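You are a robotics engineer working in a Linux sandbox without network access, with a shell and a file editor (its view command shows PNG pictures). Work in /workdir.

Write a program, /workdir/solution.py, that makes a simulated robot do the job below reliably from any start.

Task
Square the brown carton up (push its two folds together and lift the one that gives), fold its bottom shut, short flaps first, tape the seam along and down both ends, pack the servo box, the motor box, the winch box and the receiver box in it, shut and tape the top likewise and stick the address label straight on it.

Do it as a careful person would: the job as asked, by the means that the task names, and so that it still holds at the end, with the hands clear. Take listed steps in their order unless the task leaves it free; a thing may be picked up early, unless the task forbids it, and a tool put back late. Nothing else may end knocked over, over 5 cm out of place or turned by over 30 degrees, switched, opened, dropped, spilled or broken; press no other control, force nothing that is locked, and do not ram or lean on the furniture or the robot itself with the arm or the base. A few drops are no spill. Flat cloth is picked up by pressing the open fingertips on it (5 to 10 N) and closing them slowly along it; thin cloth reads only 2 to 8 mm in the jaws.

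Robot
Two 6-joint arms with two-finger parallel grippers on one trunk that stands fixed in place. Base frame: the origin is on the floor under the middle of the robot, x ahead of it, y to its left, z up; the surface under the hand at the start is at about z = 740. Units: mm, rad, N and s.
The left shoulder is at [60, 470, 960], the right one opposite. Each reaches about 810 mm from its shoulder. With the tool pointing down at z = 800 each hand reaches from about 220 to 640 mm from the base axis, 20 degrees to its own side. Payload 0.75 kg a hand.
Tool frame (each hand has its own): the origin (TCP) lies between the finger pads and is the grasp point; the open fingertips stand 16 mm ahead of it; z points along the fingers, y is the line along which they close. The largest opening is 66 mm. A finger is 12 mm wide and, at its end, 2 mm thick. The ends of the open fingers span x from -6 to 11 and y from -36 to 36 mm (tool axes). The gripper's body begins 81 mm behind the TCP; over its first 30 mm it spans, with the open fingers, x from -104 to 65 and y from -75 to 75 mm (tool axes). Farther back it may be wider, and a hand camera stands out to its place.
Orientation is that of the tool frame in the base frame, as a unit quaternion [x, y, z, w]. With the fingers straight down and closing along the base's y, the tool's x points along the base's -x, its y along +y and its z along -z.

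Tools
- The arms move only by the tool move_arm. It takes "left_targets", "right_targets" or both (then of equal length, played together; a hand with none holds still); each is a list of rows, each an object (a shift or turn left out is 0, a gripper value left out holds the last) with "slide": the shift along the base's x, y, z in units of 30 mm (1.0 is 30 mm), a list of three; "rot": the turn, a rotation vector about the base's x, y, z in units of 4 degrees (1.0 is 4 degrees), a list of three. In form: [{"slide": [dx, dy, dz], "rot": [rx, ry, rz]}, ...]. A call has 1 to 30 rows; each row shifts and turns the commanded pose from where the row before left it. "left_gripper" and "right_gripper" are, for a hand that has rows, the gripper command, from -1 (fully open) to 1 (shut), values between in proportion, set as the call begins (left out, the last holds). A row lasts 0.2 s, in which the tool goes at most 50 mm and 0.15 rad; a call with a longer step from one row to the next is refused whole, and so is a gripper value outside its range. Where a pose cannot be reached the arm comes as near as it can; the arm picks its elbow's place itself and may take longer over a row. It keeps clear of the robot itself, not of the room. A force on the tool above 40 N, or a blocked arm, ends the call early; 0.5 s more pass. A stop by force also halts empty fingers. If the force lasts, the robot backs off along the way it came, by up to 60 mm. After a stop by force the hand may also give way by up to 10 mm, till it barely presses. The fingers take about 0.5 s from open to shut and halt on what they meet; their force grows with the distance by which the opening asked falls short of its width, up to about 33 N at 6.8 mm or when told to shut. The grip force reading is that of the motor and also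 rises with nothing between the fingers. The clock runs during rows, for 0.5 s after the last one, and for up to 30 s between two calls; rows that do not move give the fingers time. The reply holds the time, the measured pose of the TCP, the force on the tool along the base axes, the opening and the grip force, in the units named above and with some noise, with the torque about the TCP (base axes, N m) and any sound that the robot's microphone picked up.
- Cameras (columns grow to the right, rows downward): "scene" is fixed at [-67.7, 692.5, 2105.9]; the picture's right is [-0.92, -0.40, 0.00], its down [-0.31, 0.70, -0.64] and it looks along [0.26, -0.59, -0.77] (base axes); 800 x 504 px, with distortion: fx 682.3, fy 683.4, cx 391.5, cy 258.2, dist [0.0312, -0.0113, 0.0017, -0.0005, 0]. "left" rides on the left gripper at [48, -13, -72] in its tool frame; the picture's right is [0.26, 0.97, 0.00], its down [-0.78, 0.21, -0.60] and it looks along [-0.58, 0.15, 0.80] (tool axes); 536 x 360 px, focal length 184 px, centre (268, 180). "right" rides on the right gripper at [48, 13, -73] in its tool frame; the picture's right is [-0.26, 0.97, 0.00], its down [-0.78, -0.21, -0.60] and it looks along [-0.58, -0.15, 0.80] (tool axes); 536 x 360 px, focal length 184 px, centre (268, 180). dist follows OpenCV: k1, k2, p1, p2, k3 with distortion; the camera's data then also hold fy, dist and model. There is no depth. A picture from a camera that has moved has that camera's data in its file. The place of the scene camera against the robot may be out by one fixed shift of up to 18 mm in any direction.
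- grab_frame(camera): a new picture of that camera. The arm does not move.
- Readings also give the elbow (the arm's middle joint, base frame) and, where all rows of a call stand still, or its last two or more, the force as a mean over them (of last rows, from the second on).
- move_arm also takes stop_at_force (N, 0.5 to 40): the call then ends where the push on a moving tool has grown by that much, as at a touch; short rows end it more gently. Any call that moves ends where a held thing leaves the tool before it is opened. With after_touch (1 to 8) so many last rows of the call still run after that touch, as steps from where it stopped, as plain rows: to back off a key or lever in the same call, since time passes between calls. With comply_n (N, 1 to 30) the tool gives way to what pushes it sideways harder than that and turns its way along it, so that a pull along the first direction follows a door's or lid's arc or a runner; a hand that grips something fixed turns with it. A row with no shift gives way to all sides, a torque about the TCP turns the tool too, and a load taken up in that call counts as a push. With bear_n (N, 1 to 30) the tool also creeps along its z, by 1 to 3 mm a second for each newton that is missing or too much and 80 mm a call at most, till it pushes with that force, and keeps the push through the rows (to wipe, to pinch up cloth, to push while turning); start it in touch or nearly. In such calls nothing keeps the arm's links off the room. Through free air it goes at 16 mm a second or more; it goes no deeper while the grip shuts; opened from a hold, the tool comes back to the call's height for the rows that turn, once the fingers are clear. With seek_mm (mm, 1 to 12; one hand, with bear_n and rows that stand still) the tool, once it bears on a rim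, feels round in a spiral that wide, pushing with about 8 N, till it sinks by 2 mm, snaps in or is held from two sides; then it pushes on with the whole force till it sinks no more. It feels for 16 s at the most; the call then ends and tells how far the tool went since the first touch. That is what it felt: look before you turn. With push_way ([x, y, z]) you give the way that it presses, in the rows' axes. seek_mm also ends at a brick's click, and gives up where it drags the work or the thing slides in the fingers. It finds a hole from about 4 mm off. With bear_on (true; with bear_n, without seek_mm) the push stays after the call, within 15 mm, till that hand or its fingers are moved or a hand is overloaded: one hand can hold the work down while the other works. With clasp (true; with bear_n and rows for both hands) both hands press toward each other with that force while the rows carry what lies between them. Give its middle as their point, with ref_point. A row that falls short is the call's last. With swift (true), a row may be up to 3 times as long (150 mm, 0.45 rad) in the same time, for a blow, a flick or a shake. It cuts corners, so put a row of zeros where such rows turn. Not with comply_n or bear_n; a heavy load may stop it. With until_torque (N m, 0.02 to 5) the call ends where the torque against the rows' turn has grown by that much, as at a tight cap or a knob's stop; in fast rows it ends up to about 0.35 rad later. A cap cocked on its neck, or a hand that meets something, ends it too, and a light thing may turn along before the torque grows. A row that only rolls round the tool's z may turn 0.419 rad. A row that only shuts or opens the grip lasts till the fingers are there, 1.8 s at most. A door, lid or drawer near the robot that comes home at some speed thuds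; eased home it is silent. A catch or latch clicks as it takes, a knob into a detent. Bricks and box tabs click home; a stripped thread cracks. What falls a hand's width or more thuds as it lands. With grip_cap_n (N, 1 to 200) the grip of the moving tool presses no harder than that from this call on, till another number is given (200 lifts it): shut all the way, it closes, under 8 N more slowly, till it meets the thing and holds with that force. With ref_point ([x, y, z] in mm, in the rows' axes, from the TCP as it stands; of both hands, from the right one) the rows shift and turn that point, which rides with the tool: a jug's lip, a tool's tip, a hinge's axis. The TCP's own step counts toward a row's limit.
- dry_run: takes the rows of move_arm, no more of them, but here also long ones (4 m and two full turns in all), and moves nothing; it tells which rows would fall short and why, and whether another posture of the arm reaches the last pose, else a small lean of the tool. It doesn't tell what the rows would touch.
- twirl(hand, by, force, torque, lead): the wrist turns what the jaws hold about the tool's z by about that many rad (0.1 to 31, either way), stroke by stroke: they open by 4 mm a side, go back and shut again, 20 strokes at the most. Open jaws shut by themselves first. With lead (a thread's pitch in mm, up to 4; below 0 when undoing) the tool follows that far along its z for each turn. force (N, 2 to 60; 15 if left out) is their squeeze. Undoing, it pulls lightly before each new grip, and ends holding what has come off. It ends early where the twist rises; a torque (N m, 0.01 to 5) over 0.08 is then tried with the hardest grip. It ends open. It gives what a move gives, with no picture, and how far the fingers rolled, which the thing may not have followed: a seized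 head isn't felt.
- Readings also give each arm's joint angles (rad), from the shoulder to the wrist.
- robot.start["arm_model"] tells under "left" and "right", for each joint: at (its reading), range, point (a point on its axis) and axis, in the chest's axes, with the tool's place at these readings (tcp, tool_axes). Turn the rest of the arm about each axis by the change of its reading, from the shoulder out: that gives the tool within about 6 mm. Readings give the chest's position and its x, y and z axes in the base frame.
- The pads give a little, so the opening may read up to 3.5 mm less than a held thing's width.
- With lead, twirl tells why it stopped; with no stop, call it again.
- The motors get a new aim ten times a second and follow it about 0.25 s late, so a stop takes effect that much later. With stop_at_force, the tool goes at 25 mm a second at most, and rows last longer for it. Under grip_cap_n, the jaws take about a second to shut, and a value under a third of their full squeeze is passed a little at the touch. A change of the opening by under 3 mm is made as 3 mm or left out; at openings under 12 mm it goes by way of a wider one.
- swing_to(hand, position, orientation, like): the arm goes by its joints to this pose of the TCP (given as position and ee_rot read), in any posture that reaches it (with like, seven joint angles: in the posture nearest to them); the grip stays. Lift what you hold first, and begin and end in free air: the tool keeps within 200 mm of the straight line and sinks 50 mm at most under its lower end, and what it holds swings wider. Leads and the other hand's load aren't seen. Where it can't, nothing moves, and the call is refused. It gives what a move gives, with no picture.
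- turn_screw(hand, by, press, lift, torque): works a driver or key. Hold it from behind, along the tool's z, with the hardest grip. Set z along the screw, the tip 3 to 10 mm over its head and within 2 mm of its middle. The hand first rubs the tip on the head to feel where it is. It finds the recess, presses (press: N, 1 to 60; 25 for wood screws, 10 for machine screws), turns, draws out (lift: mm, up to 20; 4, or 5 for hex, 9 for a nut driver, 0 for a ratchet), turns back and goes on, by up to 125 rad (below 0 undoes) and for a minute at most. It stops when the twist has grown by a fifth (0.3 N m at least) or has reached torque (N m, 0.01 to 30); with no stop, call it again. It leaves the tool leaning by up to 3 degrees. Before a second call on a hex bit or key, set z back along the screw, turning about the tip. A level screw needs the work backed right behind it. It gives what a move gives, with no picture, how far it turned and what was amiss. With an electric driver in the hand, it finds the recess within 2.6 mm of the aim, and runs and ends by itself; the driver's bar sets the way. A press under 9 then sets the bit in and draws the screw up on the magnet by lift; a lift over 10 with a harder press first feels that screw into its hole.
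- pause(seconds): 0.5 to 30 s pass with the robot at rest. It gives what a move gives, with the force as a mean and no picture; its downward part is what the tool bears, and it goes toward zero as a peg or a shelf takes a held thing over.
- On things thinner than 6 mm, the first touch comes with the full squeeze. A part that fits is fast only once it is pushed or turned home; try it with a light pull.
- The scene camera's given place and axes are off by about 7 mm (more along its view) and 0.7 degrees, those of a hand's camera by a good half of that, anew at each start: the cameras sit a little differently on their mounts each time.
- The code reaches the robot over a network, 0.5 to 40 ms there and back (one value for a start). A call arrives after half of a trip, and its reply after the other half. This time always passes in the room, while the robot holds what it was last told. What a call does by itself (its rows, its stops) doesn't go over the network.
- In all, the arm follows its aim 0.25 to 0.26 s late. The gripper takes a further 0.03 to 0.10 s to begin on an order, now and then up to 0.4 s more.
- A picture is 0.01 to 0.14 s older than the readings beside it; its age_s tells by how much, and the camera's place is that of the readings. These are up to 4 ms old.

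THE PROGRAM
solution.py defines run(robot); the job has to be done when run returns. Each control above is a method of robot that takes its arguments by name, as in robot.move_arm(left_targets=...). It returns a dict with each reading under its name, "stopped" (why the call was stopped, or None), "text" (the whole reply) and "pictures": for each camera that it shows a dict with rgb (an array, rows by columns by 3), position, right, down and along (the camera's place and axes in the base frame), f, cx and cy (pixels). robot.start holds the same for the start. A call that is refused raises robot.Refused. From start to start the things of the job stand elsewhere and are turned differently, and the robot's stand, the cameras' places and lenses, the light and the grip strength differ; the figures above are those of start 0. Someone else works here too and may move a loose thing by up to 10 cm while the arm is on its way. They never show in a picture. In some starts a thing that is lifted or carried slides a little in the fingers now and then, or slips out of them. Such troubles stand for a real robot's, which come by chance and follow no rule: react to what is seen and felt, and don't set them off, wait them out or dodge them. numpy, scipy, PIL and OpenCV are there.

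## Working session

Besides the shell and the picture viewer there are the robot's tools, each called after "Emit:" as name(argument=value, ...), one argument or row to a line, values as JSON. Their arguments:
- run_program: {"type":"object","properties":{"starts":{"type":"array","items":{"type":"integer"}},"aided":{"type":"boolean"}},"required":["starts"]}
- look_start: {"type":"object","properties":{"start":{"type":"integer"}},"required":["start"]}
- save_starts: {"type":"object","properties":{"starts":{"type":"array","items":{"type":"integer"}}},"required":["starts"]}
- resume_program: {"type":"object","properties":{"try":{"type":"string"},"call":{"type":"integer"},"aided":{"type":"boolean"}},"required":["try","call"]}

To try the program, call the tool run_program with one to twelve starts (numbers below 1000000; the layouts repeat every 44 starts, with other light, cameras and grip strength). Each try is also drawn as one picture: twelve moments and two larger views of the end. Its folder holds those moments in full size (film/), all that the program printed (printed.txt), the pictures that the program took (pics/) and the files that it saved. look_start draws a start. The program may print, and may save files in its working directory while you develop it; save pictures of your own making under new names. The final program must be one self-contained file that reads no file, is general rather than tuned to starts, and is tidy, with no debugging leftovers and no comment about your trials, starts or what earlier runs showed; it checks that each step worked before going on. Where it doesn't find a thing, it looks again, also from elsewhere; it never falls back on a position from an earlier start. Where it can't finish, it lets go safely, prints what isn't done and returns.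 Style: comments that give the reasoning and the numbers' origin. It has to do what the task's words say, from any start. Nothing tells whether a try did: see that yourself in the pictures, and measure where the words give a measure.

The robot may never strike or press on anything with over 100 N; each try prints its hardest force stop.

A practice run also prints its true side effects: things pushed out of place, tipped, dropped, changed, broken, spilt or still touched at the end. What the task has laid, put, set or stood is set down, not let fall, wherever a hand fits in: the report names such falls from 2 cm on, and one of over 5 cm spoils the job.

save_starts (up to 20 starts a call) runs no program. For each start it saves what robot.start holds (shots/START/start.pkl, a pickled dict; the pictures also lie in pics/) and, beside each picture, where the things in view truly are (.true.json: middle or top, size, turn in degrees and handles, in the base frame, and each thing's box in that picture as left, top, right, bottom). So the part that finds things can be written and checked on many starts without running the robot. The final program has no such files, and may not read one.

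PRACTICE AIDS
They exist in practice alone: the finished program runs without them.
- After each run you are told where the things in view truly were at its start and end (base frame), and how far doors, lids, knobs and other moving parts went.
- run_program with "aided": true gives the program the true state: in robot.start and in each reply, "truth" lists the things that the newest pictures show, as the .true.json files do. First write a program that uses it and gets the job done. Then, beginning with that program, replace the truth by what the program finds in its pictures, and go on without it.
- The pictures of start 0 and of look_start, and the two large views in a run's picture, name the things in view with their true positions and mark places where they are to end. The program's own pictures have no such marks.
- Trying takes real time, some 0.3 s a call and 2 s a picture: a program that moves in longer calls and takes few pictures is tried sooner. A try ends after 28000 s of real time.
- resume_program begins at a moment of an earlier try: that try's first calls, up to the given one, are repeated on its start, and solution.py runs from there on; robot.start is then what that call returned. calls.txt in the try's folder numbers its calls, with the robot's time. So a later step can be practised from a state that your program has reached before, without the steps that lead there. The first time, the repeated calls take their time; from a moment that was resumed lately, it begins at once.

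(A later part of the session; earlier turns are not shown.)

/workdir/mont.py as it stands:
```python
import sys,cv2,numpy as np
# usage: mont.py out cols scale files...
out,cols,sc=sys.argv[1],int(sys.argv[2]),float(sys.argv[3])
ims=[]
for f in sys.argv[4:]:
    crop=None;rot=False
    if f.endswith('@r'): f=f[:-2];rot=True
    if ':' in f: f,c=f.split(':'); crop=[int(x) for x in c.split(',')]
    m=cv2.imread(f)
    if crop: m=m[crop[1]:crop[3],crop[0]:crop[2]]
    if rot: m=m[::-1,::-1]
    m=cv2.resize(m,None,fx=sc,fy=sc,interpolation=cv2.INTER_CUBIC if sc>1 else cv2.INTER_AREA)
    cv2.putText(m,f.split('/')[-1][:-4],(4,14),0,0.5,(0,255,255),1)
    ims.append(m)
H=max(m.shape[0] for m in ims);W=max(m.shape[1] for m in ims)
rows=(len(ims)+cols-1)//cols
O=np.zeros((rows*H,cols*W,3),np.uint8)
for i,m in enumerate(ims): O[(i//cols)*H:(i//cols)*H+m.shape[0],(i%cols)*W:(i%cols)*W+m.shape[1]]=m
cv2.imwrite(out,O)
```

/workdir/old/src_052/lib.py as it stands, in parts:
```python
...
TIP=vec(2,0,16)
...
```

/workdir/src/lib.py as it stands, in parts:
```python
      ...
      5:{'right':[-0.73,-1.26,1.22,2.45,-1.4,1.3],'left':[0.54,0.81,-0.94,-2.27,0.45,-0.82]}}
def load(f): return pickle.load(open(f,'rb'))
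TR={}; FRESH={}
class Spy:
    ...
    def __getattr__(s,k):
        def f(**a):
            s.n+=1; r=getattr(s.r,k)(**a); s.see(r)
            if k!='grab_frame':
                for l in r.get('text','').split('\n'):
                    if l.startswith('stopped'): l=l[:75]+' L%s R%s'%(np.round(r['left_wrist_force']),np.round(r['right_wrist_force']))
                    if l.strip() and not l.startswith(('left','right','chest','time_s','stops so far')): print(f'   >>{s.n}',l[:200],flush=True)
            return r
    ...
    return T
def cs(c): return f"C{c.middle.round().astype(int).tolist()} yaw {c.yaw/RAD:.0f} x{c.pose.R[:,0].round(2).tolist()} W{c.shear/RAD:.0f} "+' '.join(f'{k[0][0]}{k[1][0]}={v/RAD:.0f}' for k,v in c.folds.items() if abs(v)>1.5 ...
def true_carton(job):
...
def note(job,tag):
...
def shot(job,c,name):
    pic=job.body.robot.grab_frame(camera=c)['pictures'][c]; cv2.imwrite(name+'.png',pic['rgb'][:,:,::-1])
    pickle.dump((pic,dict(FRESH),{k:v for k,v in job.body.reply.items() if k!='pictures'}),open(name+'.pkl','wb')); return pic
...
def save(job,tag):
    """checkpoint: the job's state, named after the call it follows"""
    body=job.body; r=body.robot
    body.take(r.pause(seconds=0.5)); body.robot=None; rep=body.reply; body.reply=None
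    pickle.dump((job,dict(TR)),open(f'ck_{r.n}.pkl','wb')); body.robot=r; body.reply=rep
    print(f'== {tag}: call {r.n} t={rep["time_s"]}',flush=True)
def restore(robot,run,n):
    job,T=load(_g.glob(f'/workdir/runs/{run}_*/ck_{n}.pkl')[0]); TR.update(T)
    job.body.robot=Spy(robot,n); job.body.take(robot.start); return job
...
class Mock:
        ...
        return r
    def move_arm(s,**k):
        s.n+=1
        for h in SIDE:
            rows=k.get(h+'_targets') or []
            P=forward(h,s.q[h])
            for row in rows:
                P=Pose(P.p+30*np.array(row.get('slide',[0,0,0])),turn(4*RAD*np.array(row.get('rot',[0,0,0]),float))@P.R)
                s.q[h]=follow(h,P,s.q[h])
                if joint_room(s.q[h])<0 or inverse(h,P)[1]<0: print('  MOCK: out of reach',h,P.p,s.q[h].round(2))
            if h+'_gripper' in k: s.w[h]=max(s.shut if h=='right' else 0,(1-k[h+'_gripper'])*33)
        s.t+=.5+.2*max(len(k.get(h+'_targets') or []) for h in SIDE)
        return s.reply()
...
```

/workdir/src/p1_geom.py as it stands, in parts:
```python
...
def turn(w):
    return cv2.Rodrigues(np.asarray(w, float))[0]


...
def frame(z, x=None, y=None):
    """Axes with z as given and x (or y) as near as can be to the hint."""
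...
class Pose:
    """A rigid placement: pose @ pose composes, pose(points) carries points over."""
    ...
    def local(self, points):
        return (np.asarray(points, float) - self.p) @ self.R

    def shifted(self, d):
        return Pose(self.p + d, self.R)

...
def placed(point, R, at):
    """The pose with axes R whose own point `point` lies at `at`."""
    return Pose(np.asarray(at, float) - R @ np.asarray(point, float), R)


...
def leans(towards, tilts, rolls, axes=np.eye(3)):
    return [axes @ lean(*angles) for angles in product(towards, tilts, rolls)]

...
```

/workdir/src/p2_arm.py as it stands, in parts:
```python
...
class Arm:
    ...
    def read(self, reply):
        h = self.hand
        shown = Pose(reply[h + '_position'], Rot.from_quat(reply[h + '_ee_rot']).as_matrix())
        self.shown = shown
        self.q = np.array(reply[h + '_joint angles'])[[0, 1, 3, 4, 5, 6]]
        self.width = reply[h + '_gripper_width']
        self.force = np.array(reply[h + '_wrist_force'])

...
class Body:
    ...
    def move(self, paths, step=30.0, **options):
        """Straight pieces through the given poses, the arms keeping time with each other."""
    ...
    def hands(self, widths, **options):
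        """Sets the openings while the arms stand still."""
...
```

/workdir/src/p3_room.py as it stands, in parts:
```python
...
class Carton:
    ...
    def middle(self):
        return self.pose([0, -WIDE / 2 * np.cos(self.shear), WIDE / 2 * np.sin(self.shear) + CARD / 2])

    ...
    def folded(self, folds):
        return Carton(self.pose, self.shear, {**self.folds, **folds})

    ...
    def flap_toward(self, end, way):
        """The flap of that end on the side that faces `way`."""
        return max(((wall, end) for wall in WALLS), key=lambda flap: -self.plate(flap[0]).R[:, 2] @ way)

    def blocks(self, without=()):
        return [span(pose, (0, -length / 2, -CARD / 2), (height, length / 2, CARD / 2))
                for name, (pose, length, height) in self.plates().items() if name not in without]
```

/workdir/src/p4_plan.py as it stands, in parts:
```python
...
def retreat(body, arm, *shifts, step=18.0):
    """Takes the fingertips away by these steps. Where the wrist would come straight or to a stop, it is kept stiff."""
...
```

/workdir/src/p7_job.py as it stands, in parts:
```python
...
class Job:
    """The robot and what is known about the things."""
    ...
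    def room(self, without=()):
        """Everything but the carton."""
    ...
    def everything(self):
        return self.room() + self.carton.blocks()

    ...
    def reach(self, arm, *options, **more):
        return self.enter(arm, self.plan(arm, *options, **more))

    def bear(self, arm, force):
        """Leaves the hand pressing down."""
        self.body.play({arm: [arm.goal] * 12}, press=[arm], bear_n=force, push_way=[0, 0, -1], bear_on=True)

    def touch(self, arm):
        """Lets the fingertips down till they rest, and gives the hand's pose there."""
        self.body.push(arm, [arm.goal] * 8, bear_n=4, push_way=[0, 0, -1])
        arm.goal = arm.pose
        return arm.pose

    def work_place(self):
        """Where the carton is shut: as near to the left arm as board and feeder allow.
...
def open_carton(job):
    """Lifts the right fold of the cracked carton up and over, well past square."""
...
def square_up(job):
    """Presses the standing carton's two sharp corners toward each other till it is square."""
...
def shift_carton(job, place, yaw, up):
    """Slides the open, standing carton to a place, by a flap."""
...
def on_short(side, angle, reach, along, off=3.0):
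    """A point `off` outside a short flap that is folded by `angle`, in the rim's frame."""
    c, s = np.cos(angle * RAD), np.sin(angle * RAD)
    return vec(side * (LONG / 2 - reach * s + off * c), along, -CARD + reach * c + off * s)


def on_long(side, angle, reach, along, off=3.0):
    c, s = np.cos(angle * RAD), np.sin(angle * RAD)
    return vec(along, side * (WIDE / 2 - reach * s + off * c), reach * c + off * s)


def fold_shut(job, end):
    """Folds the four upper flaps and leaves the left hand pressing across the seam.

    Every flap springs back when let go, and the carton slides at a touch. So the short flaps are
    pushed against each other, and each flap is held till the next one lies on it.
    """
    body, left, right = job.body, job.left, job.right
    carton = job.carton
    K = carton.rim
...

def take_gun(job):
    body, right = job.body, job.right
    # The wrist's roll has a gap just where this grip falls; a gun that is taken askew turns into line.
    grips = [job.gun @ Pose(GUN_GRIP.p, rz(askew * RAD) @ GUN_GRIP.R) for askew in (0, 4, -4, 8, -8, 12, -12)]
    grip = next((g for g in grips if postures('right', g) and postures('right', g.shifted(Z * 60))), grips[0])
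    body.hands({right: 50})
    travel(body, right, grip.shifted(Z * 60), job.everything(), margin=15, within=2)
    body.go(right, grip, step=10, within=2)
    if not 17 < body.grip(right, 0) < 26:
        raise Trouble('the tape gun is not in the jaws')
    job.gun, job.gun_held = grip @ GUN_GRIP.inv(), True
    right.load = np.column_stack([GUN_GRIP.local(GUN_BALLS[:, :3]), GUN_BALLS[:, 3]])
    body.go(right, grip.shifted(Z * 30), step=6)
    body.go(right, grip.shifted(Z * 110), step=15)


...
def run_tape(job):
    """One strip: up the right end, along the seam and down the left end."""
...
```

Emit:
resume_program(
  try="066_start1",
  call=27,
  aided=true,
)

```text
start 1: the program ran to its end; ended at 109 s after 50 calls; force stops 0; side effects: none; picture: runs/067_start1/film.png
truly, at the start (base frame, mm): brown carton middle [395.0, -148.0, 742.0], turned -90.0 degrees; servo box middle [289.0, 159.0, 765.0], turned -96.0 degrees; brown carton inside top [350.0, -148.0, 828.0], turned -90.0 degrees; motor box middle [279.0, 59.0, 769.0], turned -96.0 degrees; winch box middle [382.0, 149.0, 767.0], turned -96.0 degrees; receiver box middle [372.0, 50.0, 761.0], turned -96.0 degrees; address label middle [519.0, 82.0, 815.0], turned -90.0 degrees; goods board middle [331.0, 104.0, 744.0], turned -96.0 degrees; brown carton back wall middle [395.0, -318.0, 752.0], turned to 178.0 degrees (shut 90.0, open 0.0); brown carton back bottom flap middle [301.0, -318.0, 752.0], turned to 0.0 degrees (shut 90.0, open 0.0); brown carton left wall middle [395.0, -113.0, 749.0], turned to 2.0 degrees (shut 90.0, open 0.0); brown carton front bottom flap middle [301.0, -148.0, 742.0], turned to 0.0 degrees (shut 90.0, open 0.0); brown carton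 left bottom flap middle [305.0, -113.0, 749.0], turned to 0.0 degrees (shut 90.0, open 0.0); brown carton right wall middle [395.0, -353.0, 745.0], turned to 2.0 degrees (shut 90.0, open 0.0); brown carton right bottom flap middle [305.0, -353.0, 745.0], turned to -0.0 degrees (shut 90.0, open 0.0); brown carton back top flap middle [489.0, -318.0, 752.0], turned to 0.0 degrees (shut 90.0, open 0.0)
truly, at the end (base frame, mm): brown carton middle [243.0, -186.0, 876.0], turned -80.0 degrees; servo box middle [289.0, 160.0, 765.0], turned -96.0 degrees; brown carton inside top [328.0, -171.0, 921.0], turned -80.0 degrees; motor box middle [278.0, 62.0, 769.0], turned -96.0 degrees; winch box middle [382.0, 150.0, 767.0], turned -96.0 degrees; receiver box middle [372.0, 51.0, 761.0], turned -96.0 degrees; address label middle [519.0, 82.0, 815.0], turned -90.0 degrees; brown carton back bottom flap middle [417.0, -192.0, 970.0], turned to -0.6 degrees (shut 90.0, open 0.0); brown carton back wall middle [417.0, -192.0, 876.0], turned to 102.4 degrees (shut 90.0, open 0.0); brown carton left bottom flap middle [309.0, -70.0, 966.0], turned to 1.1 degrees (shut 90.0, open 0.0); brown carton right bottom flap middle [351.0, -309.0, 966.0], turned to -0.0 degrees (shut 90.0, open 0.0); goods board middle [331.0, 105.0, 744.0], turned -96.0 degrees; brown carton front bottom flap middle [244.0, -186.0, 970.0], turned to 0.6 degrees (shut 90.0, open 0.0); brown carton left wall middle [309.0, -69.0, 876.0], turned to 77.6 degrees (shut 90.0, open 0.0); brown carton right wall middle [351.0, -309.0, 876.0], turned to 77.6 degrees (shut 90.0, open 0.0); brown carton left top flap middle [309.0, -69.0, 787.0], turned to -0.2 degrees (shut 90.0, open 0.0)
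truly, parts that move: brown carton back wall turns from 90 (shut) to 0 (open) degrees: 178 at the start, 45 to 178 on the way, 102.4 at the end; brown carton back bottom flap turns from 90 (shut) to 0 (open) degrees: 0 at the start, -13.9 to 0.5 on the way, -0.6 at the end; brown carton left wall turns from 90 (shut) to 0 (open) degrees: 2 at the start, 2 to 108.3 on the way, 77.6 at the end; brown carton front bottom flap turns from 90 (shut) to 0 (open) degrees: 0 at the start, 0 to 0.8 on the way, 0.6 at the end; brown carton left bottom flap turns from 90 (shut) to 0 (open) degrees: 0 at the start, 0 to 1.7 on the way, 1.1 at the end; brown carton right wall turns from 90 (shut) to 0 (open) degrees: 2 at the start, 2 to 135 on the way, 77.6 at the end; brown carton right bottom flap turns from 90 (shut) to 0 (open) degrees: -0 at the start, -0 to -0 on the way, -0 at the end; brown carton back top flap turns from 90 (shut) to 0 (open) degrees: 0 at the start, 0 to 2.3 on the way, 1.3 at the end
   left room 5 (-105, 30, 120) slack 132 q5 0.7
   right room 15 (128, 25, 125) slack 179 q5 1.0
  40 risen R[351, -250, 905] F[-8, -7, 1] C[387, -149, 829] yaw 1 x[1.0, 0.02, -0.01] W83 
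  42 borne R[349, -246, 903] F[4, -2, 16] C[386, -147, 828] yaw 1 x[1.0, 0.02, -0.0] W84 lb=2
  44 left away R[349, -246, 903] F[4, -2, 18] C[386, -147, 829] yaw 1 x[1.0, 0.02, 0.0] W84 
  46 past R[350, -182, 895] F[-7, -3, 9] C[386, -110, 825] yaw 2 x[1.0, 0.03, 0.0] W108 
  48 over R[345, -176, 854] F[-1, -5, 29] C[383, -124, 804] yaw 2 x[1.0, 0.03, 0.0] W135 
  50 back R[345, -236, 888] F[10, 5, -2] C[383, -159, 821] yaw 2 x[1.0, 0.04, 0.01] W116 
  52 back R[349, -275, 911] F[1, 2, -6] C[384, -188, 828] yaw 2 x[1.0, 0.04, 0.0] W96 
  see C[385, -217, 826] yaw 2 x[1.0, 0.04, 0.0] W76 
== opened: call 58 t=82.9
   right room 15 (2, 63, -90) slack 87 q5 1.2
  see C[330, -189, 876] yaw 10 x[0.0, 0.0, -1.0] W78 ft=4
== tipped: call 77 t=109.0
```

```bash
cd /workdir; cat > solution.py <<'E'
import sys; sys.path.insert(0,'/workdir/src'); from lib import *
import traceback
Job.see_carton=true_carton
def run(robot):
    job=restore(robot,'067',77)
    try:
        square_up(job); job.see_carton(); save(job,'squared')
        shift_carton(job,job.work_place(),WORK_YAW,'bottom'); job.see_carton(); save(job,'shifted')
        fold_shut(job,'bottom'); job.see_carton(); save(job,'folded')
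        take_gun(job); save(job,'gun')
        run_tape(job); save(job,'taped'); shot(job,'scene','end')
    except Trouble as e: print('TROUBLE',e,[f.line for f in traceback.extract_tb(e.__traceback__)[:3]])
E
```

```text
(no output)
```

Emit:
resume_program(
  try="067_start1",
  call=77,
  aided=true,
)

```text
start 1: the program ran to its end; ended at 216 s after 69 calls; force stops 0; side effects: post carton is still touched; post carton back bottom is still touched; post carton front bottom is still touched; picture: runs/068_start1/film.png
truly, at the start (base frame, mm): brown carton middle [395.0, -148.0, 742.0], turned -90.0 degrees; servo box middle [289.0, 159.0, 765.0], turned -96.0 degrees; brown carton inside top [350.0, -148.0, 828.0], turned -90.0 degrees; motor box middle [279.0, 59.0, 769.0], turned -96.0 degrees; winch box middle [382.0, 149.0, 767.0], turned -96.0 degrees; receiver box middle [372.0, 50.0, 761.0], turned -96.0 degrees; address label middle [519.0, 82.0, 815.0], turned -90.0 degrees; goods board middle [331.0, 104.0, 744.0], turned -96.0 degrees; brown carton back wall middle [395.0, -318.0, 752.0], turned to 178.0 degrees (shut 90.0, open 0.0); brown carton back bottom flap middle [301.0, -318.0, 752.0], turned to 0.0 degrees (shut 90.0, open 0.0); brown carton left wall middle [395.0, -113.0, 749.0], turned to 2.0 degrees (shut 90.0, open 0.0); brown carton front bottom flap middle [301.0, -148.0, 742.0], turned to 0.0 degrees (shut 90.0, open 0.0); brown carton left bottom flap middle [305.0, -113.0, 749.0], turned to 0.0 degrees (shut 90.0, open 0.0); brown carton right wall middle [395.0, -353.0, 745.0], turned to 2.0 degrees (shut 90.0, open 0.0); brown carton right bottom flap middle [305.0, -353.0, 745.0], turned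 to -0.0 degrees (shut 90.0, open 0.0); brown carton back top flap middle [489.0, -318.0, 752.0], turned to 0.0 degrees (shut 90.0, open 0.0)
truly, at the end (base frame, mm): brown carton middle [314.0, -166.0, 876.0], turned -38.0 degrees; servo box middle [292.0, 187.0, 765.0], turned -94.0 degrees; brown carton inside top [367.0, -97.0, 920.0], turned -38.0 degrees; motor box middle [284.0, 90.0, 769.0], turned -94.0 degrees; receiver box middle [379.0, 81.0, 761.0], turned -94.0 degrees; address label middle [519.0, 82.0, 815.0], turned -90.0 degrees; brown carton front bottom flap middle [315.0, -164.0, 970.0], turned to 2.2 degrees (shut 90.0, open 0.0); brown carton left bottom flap middle [307.0, -52.0, 924.0], turned to 86.9 degrees (shut 90.0, open 0.0); brown carton left wall middle [273.0, -25.0, 875.0], turned to 87.8 degrees (shut 90.0, open 0.0); brown carton back bottom flap middle [404.0, -61.0, 949.0], turned to 56.0 degrees (shut 90.0, open 0.0); brown carton right bottom flap middle [433.0, -146.0, 923.0], turned to 89.0 degrees (shut 90.0, open 0.0); brown carton back wall middle [425.0, -33.0, 874.0], turned to 92.2 degrees (shut 90.0, open 0.0); brown carton front top flap middle [312.0, -168.0, 783.0], turned to -1.3 degrees (shut 90.0, open 0.0); brown carton right wall middle [466.0, -174.0, 875.0], turned to 87.8 degrees (shut 90.0, open 0.0); brown carton left top flap middle [274.0, -27.0, 785.0], turned to 2.4 degrees (shut 90.0, open 0.0); brown carton back top flap middle [418.0, -42.0, 782.0], turned to 13.6 degrees (shut 90.0, open 0.0)
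truly, parts that move: brown carton back wall turns from 90 (shut) to 0 (open) degrees: 178 at the start, 45 to 178 on the way, 92.2 at the end; brown carton back bottom flap turns from 90 (shut) to 0 (open) degrees: 0 at the start, -13.9 to 90.3 on the way, 56 at the end; brown carton left wall turns from 90 (shut) to 0 (open) degrees: 2 at the start, 2 to 108.3 on the way, 87.8 at the end; brown carton front bottom flap turns from 90 (shut) to 0 (open) degrees: 0 at the start, 0 to 10.3 on the way, 2.2 at the end; brown carton left bottom flap turns from 90 (shut) to 0 (open) degrees: 0 at the start, 0 to 116.8 on the way, 86.9 at the end; brown carton right wall turns from 90 (shut) to 0 (open) degrees: 2 at the start, 2 to 92.2 on the way, 87.8 at the end; brown carton right bottom flap turns from 90 (shut) to 0 (open) degrees: -0 at the start, -0 to 106.9 on the way, 89 at the end; brown carton back top flap turns from 90 (shut) to 0 (open) degrees: 0 at the start, 0 to 16 on the way, 13.6 at the end
   right room 15 (-82, 20, 178) slack 79 q5 1.7
   left room 15 (-35, 55, 0) slack 117 q5 0.8
  see C[331, -189, 876] yaw 11 x[0.0, 0.0, -1.0] W92 
== squared: call 101 t=141.8
   right room 15 (-169, 1, 90) slack 53 q5 1.7
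  see C[322, -144, 876] yaw 42 x[0.0, -0.0, -1.0] W88 
== shifted: call 117 t=158.8
   right room 15 (0, 0, -42) slack 105 q5 1.6
   left room 14 (-48, 45, 90) slack 118 q5 0.7
  see C[320, -142, 876] yaw 41 x[0.0, -0.0, -1.0] W90 lb=95 bt=2 rb=106
   left room 15 (-89, 45, 0) slack 127 q5 0.8
  see C[316, -144, 876] yaw 40 x[0.0, -0.0, -1.0] W92 lb=90 bt=2 bb=90 rb=90
   right room 10 (40, 15, 90) slack 128 q5 1.3
  see C[367, -98, 875] yaw 54 x[-0.01, -0.02, -1.0] W88 fb=2 lt=3 lb=93 bt=16 bb=58 rb=89
   left room -6 (-51, 45, 0) slack 159 q5 0.5
TROUBLE the left hand has no room for its next step ["fold_shut(job,'bottom'); job.see_carton(); save(job,'folded')", 'hold = job.reach(left, [[placed(TIP, R, K([-92, 0, z])) for z in (35, 7)]', 'return self.enter(arm, self.plan(arm, *options, **more))']
```

```bash
cd /workdir; ls runs/068_start1/film; tail -32 runs/068_start1/calls.txt | tr '\n' ';' | sed 's/move_arm/m/g; s/grab_frame/g/g'; python3 mont.py v/a.png 2 1 runs/068_start1/film/08* runs/068_start1/film/09* runs/068_start1/film/10* runs/068_start1/film/11*
```

```text
00_37s.png
01_49s.png
02_72s.png
03_89s.png
04_101s.png
05_120s.png
06_134s.png
07_156s.png
08_169s.png
09_183s.png
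10_213s.png
11_216s.png
115 157.8 s m;116 157.8 s g;117 158.8 s pause;118 160.3 s m;119 163.9 s m;120 164.6 s m;121 168.6 s m;122 169.3 s m;123 170.1 s m;124 170.8 s m;125 172.1 s m;126 172.8 s m;127 178.3 s m;128 180.5 s m;129 183.0 s m;130 183.0 s g;131 187.4 s m;132 188.2 s m;133 188.9 s m;134 192.4 s m;135 194.9 s m;136 197.2 s m;137 200.2 s m;138 201.5 s m;139 201.5 s g;140 204.9 s m;141 205.6 s m;142 210.8 s m;143 212.7 s m;144 214.2 s m;145 214.2 s g;146 215.7 s m;
```

View /workdir/v/a.png

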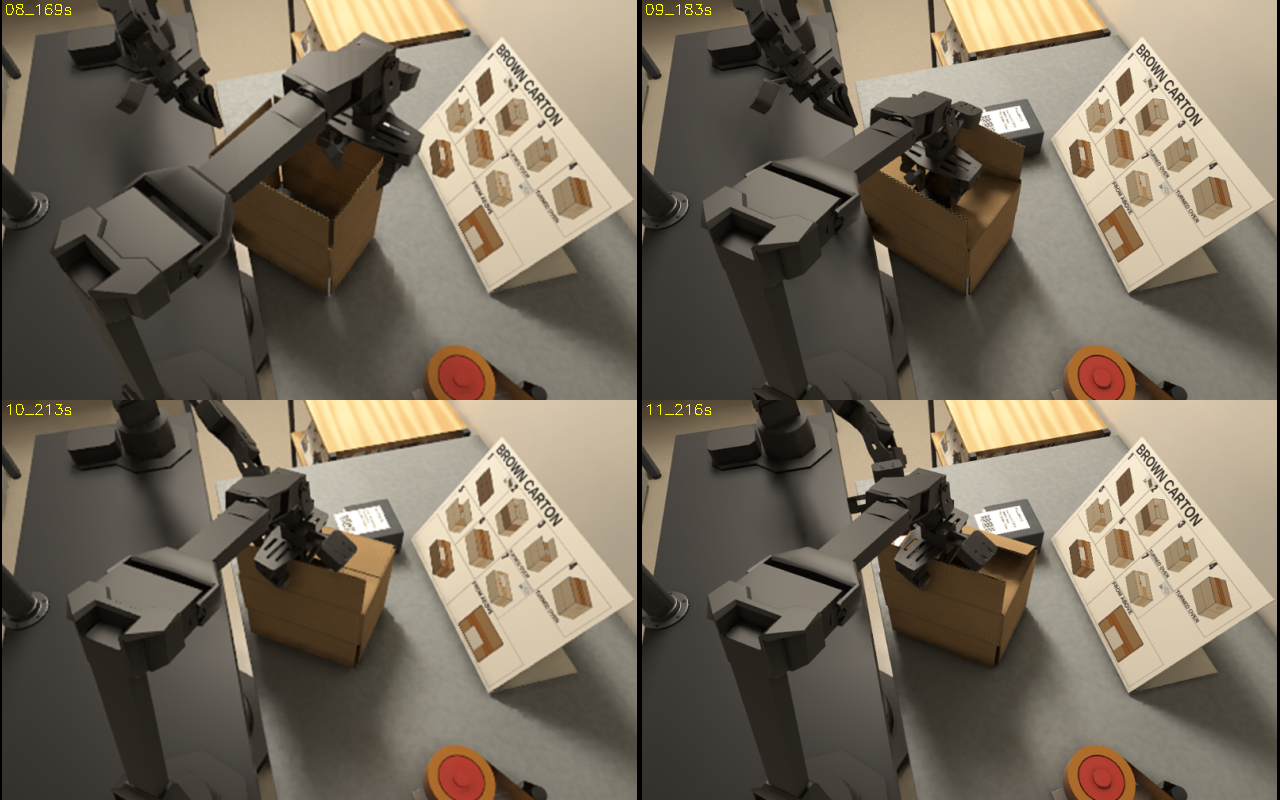

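```bash
cd /workdir; python3 - <<'E'
s=open('src/p7_job.py').read()
a=s.index("def fold_shut(job, end):"); b=s.index("def take_gun(job):")
new='''FOLDS = (0, 15, 30, 45, 60, 75, 91)


def fold_shorts(job, end):
    """Pushes the short flaps against each other, and leaves the right jaws as a wedge between their edges.

    Every flap springs back when let go, and the carton slides at a touch. So each push has a
    counter-push, and each flap is held till the next one lies on it.
    """
    body, left, right = job.body, job.left, job.right
    carton = job.carton
    K = carton.rim
    shorts = [carton.flap_toward(end, side * K.R[:, 0]) for side in (-1, 1)]
    body.hands({left: 0, right: OPEN})
    # The line is as far from the first long flap as the hand's camera allows.
    line, paths = -9, []
    for tilt in (0, 15, 25):
        def pose(angle, point, finger):
            R = K.R @ rx(tilt * max(0, 1 - angle / 60) * RAD) @ frame(-Z, x=-Y)
            return placed(TIP + Y * finger, R, K(point))
        paths.append([pose(0, on_short(1, 0, r, line, 30), -34) for r in (110, 68)]
                     + [pose(a, on_short(1, a, 68 + a / 15, line), -34) for a in FOLDS]
                     + [pose(90, (x, line, z), 0) for x, z in ((3, -6), (0, -16), (0, -24))])
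    wedge = job.reach(right, paths)
    push = job.reach(left, [[placed(TIP, R, K(on_short(-1, 0, 64, line, 45)))]
                            + [placed(TIP, R, K(on_short(-1, a, 64 - a / 7, line))) for a in FOLDS]
                            for R in leans((0, -12, -25), (45, 55, 65, 72), (0, 90, 180, 270), K.R)],
                     job.room() + carton.blocks(without=shorts))
    body.go(right, wedge[1], step=12, within=2)
    body.move({left: push[1:], right: wedge[2:-3]}, step=7)
    body.go(right, *wedge[-3:], step=5)
    retreat(body, left, K.R @ vec(-15, 0, 20), K.R @ vec(-90, 0, 40), step=14)
    job.carton = carton.folded({flap: np.pi / 2 for flap in shorts})


def fold_first_long(job, end):
    """The left hand folds the long flap on its side over the short ones and stays on it."""
    body, left, right = job.body, job.left, job.right
    K = job.carton.rim
    flap = job.carton.flap_toward(end, K.R[:, 1])
    push = job.reach(left, [[placed(TIP, R, K(on_long(1, 0, 64, x, 40)))]
                            + [placed(TIP, R, K(on_long(1, a, 64, x))) for a in (0, 15, 32, 48, 62, 76, 91)]
                            for x in (-75, -90) for R in leans((-25, -40, -55), (45, 55, 65), (0, 180), K.R)],
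                     job.room() + job.carton.blocks(without=[flap]))
    # Half folded, the long flap already lies over the short ones' corners and holds them.
    body.go(left, *push[1:5], step=7)
    body.go(right, right.pose.shifted(Z * 140), step=15, grips={right: 56})
    body.push(left, push[5:], step=7)
    job.bear(left, 14)
    body.hands({right: OPEN})
    job.carton = job.carton.folded({flap: np.pi / 2})


def fold_second_long(job, end):
    """The right hand folds the last flap, nearly in line with the left fingers, or the carton would turn."""
    body, left, right = job.body, job.left, job.right
    K = job.carton.rim
    x = K.local(left.pose(TIP))[0] + 50
    paths = []
    for side, tilt in product((1, -1), (0, 15)):
        def pose(angle, point, finger):
            R = K.R @ rx(tilt * max(0, 1 - angle / 60) * RAD) @ frame(-Z, x=X * side)
            return placed(TIP + Y * finger * side, R, K(point))
        paths.append([pose(0, on_long(-1, 0, r, x, 22), 34) for r in (115, 68)]
                     + [pose(a, on_long(-1, a, 68, x), 34) for a in FOLDS[:-1]] + [pose(90, (x, 12, -2), 0)])
    path = job.reach(right, paths)
    job.note('entered')
    for p in path[1:-2]:
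        body.go(right, p, step=7)
        job.note('fold')
    body.push(right, path[-2:], step=7)
    job.note('down')
    retreat(body, left, Z * 55, step=12)
    job.carton = job.carton.folded({job.carton.flap_toward(end, -K.R[:, 1]): np.pi / 2})


def hold_seam(job):
    """The left fingers take over from the right ones, one on each long flap."""
    body, left, right = job.body, job.left, job.right
    K = job.carton.rim
    body.hands({left: 60})
    hold = job.reach(left, [[placed(TIP, R, K([-92, 0, z])) for z in (35, 7)]
                            for R in leans((-15, -28, -40), (35, 45, 55, 65), (0, 180), K.R)], job.everything(), [])
    body.go(left, hold[1], step=8, within=2)
    job.bear(left, 16)
    retreat(body, right, Z * 110)


def fold_shut(job, end):
    for step in (fold_shorts, fold_first_long, fold_second_long):
        step(job, end)
        job.see_carton()
    hold_seam(job)


'''
open('src/p7_job.py','w').write(s[:a]+new+s[b:])
s=open('src/lib.py').read()
s=s.replace("""    s+=f" R{job.right.pose(TIP).round().astype(int).tolist()} F{job.right.force.round().astype(int).tolist()}\"""","""    K=job.carton.rim if abs(job.carton.pose.R[2,0])>.9 else Pose()
    for a in job.body.arms: s+=f" {a.hand[0].upper()}{I(K.local(a.pose(TIP)))} F{I(a.force@K.R)}\"""")
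s=s.replace("def load(f)","def I(v): return str(np.round(v).astype(int).tolist()).replace(' ','')\ndef load(f)")
s=s.replace("""f"C{c.middle.round().astype(int).tolist()} yaw {c.yaw/RAD:.0f} x{c.pose.R[:,0].round(2).tolist()} W""","""f"C{I(c.middle)} yaw {c.yaw/RAD:.0f} pitch {np.arcsin(np.clip(-c.pose.R[2,0],-1,1))/RAD:.0f} W""")
open('src/lib.py','w').write(s)
E
cat > solution.py <<'E'
import sys; sys.path.insert(0,'/workdir/src'); from lib import *
import traceback
Job.see_carton=true_carton
def run(robot):
    job=restore(robot,'068',117)
    try:
        fold_shorts(job,'bottom'); job.see_carton(); save(job,'shorts')
        fold_first_long(job,'bottom'); job.see_carton(); save(job,'first'); job.note('first')
        fold_second_long(job,'bottom'); job.see_carton(); save(job,'second')
    except Trouble as e: print('TROUBLE',e,[f.line for f in traceback.extract_tb(e.__traceback__)[:3]])
E
```

```text
(no output)
```

Emit:
resume_program(
  try="068_start1",
  call=117,
  aided=true,
)

```text
start 1: the program ran to its end; ended at 220 s after 46 calls; force stops 1, the hardest at 45 N; side effects: post carton left bottom is still touched; post carton front bottom is still touched; post carton back bottom is still touched; picture: runs/069_start1/film.png
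truly, at the start (base frame, mm): brown carton middle [395.0, -148.0, 742.0], turned -90.0 degrees; servo box middle [289.0, 159.0, 765.0], turned -96.0 degrees; brown carton inside top [350.0, -148.0, 828.0], turned -90.0 degrees; motor box middle [279.0, 59.0, 769.0], turned -96.0 degrees; winch box middle [382.0, 149.0, 767.0], turned -96.0 degrees; receiver box middle [372.0, 50.0, 761.0], turned -96.0 degrees; address label middle [519.0, 82.0, 815.0], turned -90.0 degrees; goods board middle [331.0, 104.0, 744.0], turned -96.0 degrees; brown carton back wall middle [395.0, -318.0, 752.0], turned to 178.0 degrees (shut 90.0, open 0.0); brown carton back bottom flap middle [301.0, -318.0, 752.0], turned to 0.0 degrees (shut 90.0, open 0.0); brown carton left wall middle [395.0, -113.0, 749.0], turned to 2.0 degrees (shut 90.0, open 0.0); brown carton front bottom flap middle [301.0, -148.0, 742.0], turned to 0.0 degrees (shut 90.0, open 0.0); brown carton left bottom flap middle [305.0, -113.0, 749.0], turned to 0.0 degrees (shut 90.0, open 0.0); brown carton right wall middle [395.0, -353.0, 745.0], turned to 2.0 degrees (shut 90.0, open 0.0); brown carton right bottom flap middle [305.0, -353.0, 745.0], turned to -0.0 degrees (shut 90.0, open 0.0); brown carton back top flap middle [489.0, -318.0, 752.0], turned to 0.0 degrees (shut 90.0, open 0.0)
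truly, at the end (base frame, mm): brown carton middle [292.0, -179.0, 876.0], turned -42.0 degrees; servo box middle [291.0, 172.0, 765.0], turned -94.0 degrees; brown carton inside top [351.0, -114.0, 919.0], turned -42.0 degrees; address label middle [519.0, 82.0, 815.0], turned -90.0 degrees; brown carton left bottom flap middle [293.0, -63.0, 909.0], turned to 106.6 degrees (shut 90.0, open 0.0); brown carton front bottom flap middle [314.0, -155.0, 957.0], turned to 45.1 degrees (shut 90.0, open 0.0); brown carton left wall middle [263.0, -34.0, 874.0], turned to 87.7 degrees (shut 90.0, open 0.0); brown carton back bottom flap middle [386.0, -86.0, 924.0], turned to 90.1 degrees (shut 90.0, open 0.0); brown carton right bottom flap middle [413.0, -168.0, 921.0], turned to 90.0 degrees (shut 90.0, open 0.0); brown carton left top flap middle [263.0, -37.0, 784.0], turned to 2.7 degrees (shut 90.0, open 0.0); brown carton back wall middle [414.0, -55.0, 872.0], turned to 92.3 degrees (shut 90.0, open 0.0); brown carton right wall middle [443.0, -199.0, 874.0], turned to 87.7 degrees (shut 90.0, open 0.0); brown carton front top flap middle [290.0, -181.0, 783.0], turned to -1.8 degrees (shut 90.0, open 0.0); brown carton right top flap middle [442.0, -201.0, 785.0], turned to -0.0 degrees (shut 90.0, open 0.0); goods board middle [333.0, 120.0, 744.0], turned -95.0 degrees; label feeder middle [545.0, 82.0, 777.0], turned -90.0 degrees
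truly, parts that move: brown carton back wall turns from 90 (shut) to 0 (open) degrees: 178 at the start, 86.8 to 178 on the way, 92.3 at the end; brown carton back bottom flap turns from 90 (shut) to 0 (open) degrees: 0 at the start, -0.7 to 90.3 on the way, 90.1 at the end; brown carton left wall turns from 90 (shut) to 0 (open) degrees: 2 at the start, 2 to 93.2 on the way, 87.7 at the end; brown carton front bottom flap turns from 90 (shut) to 0 (open) degrees: 0 at the start, 0 to 45.2 on the way, 45.1 at the end; brown carton left bottom flap turns from 90 (shut) to 0 (open) degrees: 0 at the start, 0 to 106.9 on the way, 106.6 at the end; brown carton right wall turns from 90 (shut) to 0 (open) degrees: 2 at the start, 2 to 93.2 on the way, 87.7 at the end; brown carton right bottom flap turns from 90 (shut) to 0 (open) degrees: -0 at the start, -0 to 106.7 on the way, 90 at the end; brown carton back top flap turns from 90 (shut) to 0 (open) degrees: 0 at the start, 0 to 17.7 on the way, 17.6 at the end
   right room 15 (0, 0, -42) slack 105 q5 1.6
   left room 14 (-48, 45, 90) slack 118 q5 0.7
  see C[319,-141,876] yaw 42 pitch 90 W91 lb=96 bt=2 rb=106
== shorts: call 133 t=184.5
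   left room 15 (-88, 45, 0) slack 129 q5 0.8
  see C[316,-145,876] yaw 40 pitch 90 W92 lb=90 bt=2 bb=90 rb=90
== first: call 146 t=206.1
  146 first L[-78,12,10] F[5,-2,18] R[-2,-4,114] F[0,2,-3] C[316,-145,876] yaw 40 pitch 90 W92 lb=90 bt=2 bb=90 rb=90
   right room 9 (40, 15, 90) slack 127 q5 1.3
  149 entered L[-77,12,10] F[4,0,17] R[-29,-75,123] F[-5,9,3] C[316,-145,876] yaw 40 pitch 90 W92 lb=90 bt=2 bb=90 rb=90
  151 fold L[-77,12,10] F[4,-1,17] R[-26,-75,73] F[-1,-1,4] C[316,-145,876] yaw 40 pitch 90 W92 lb=90 bt=2 bb=90 rb=90
  153 fold L[-77,14,9] F[4,-1,17] R[-28,-54,77] F[2,-9,-4] C[317,-145,876] yaw 40 pitch 90 W92 lb=90 bt=2 bb=90 rb=90
  155 fold L[-77,14,9] F[5,-1,17] R[-27,-37,74] F[2,-12,-4] C[322,-140,876] yaw 40 pitch 90 W92 ft=-2 fb=8 lb=90 bt=6 bb=90 rb=90
  157 fold L[-79,12,2] F[3,-2,12] R[-26,-20,65] F[3,-11,-2] C[343,-125,876] yaw 46 pitch 89 W88 fb=4 lt=2 lb=96 bt=12 bb=90 rb=90
  159 fold L[-79,12,-4] F[4,-2,14] R[-28,-6,53] F[4,-14,2] C[349,-120,875] yaw 47 pitch 89 W88 fb=10 lt=3 lb=105 bt=16 bb=90 rb=90
  161 fold L[-77,14,-5] F[6,0,14] R[-27,5,42] F[5,-20,8] C[353,-117,874] yaw 48 pitch 89 W88 ft=-2 fb=19 lt=3 lb=107 bt=18 bb=90 rb=90
   >>163 stopped in row 7 (right hand): the force on the tool passed its limit at 45 L[-1.  3.  1.] R[-6. -8.  3.]
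TROUBLE the right hand was stopped ["fold_second_long(job,'bottom'); job.see_carton(); save(job,'second')", 'body.push(right, path[-2:], step=7)', "raise Trouble('the %s hand was stopped' % arm.hand)"]
```

```bash
cd /workdir; wc -l src/*.py; ls runs | tail -5
```

```text
  148 src/lib.py
  166 src/p1_geom.py
  151 src/p2_arm.py
  136 src/p3_room.py
  212 src/p4_plan.py
  437 src/p7_job.py
   19 src/vis0.py
 1269 total
065_start1
066_start1
067_start1
068_start1
069_start1
```

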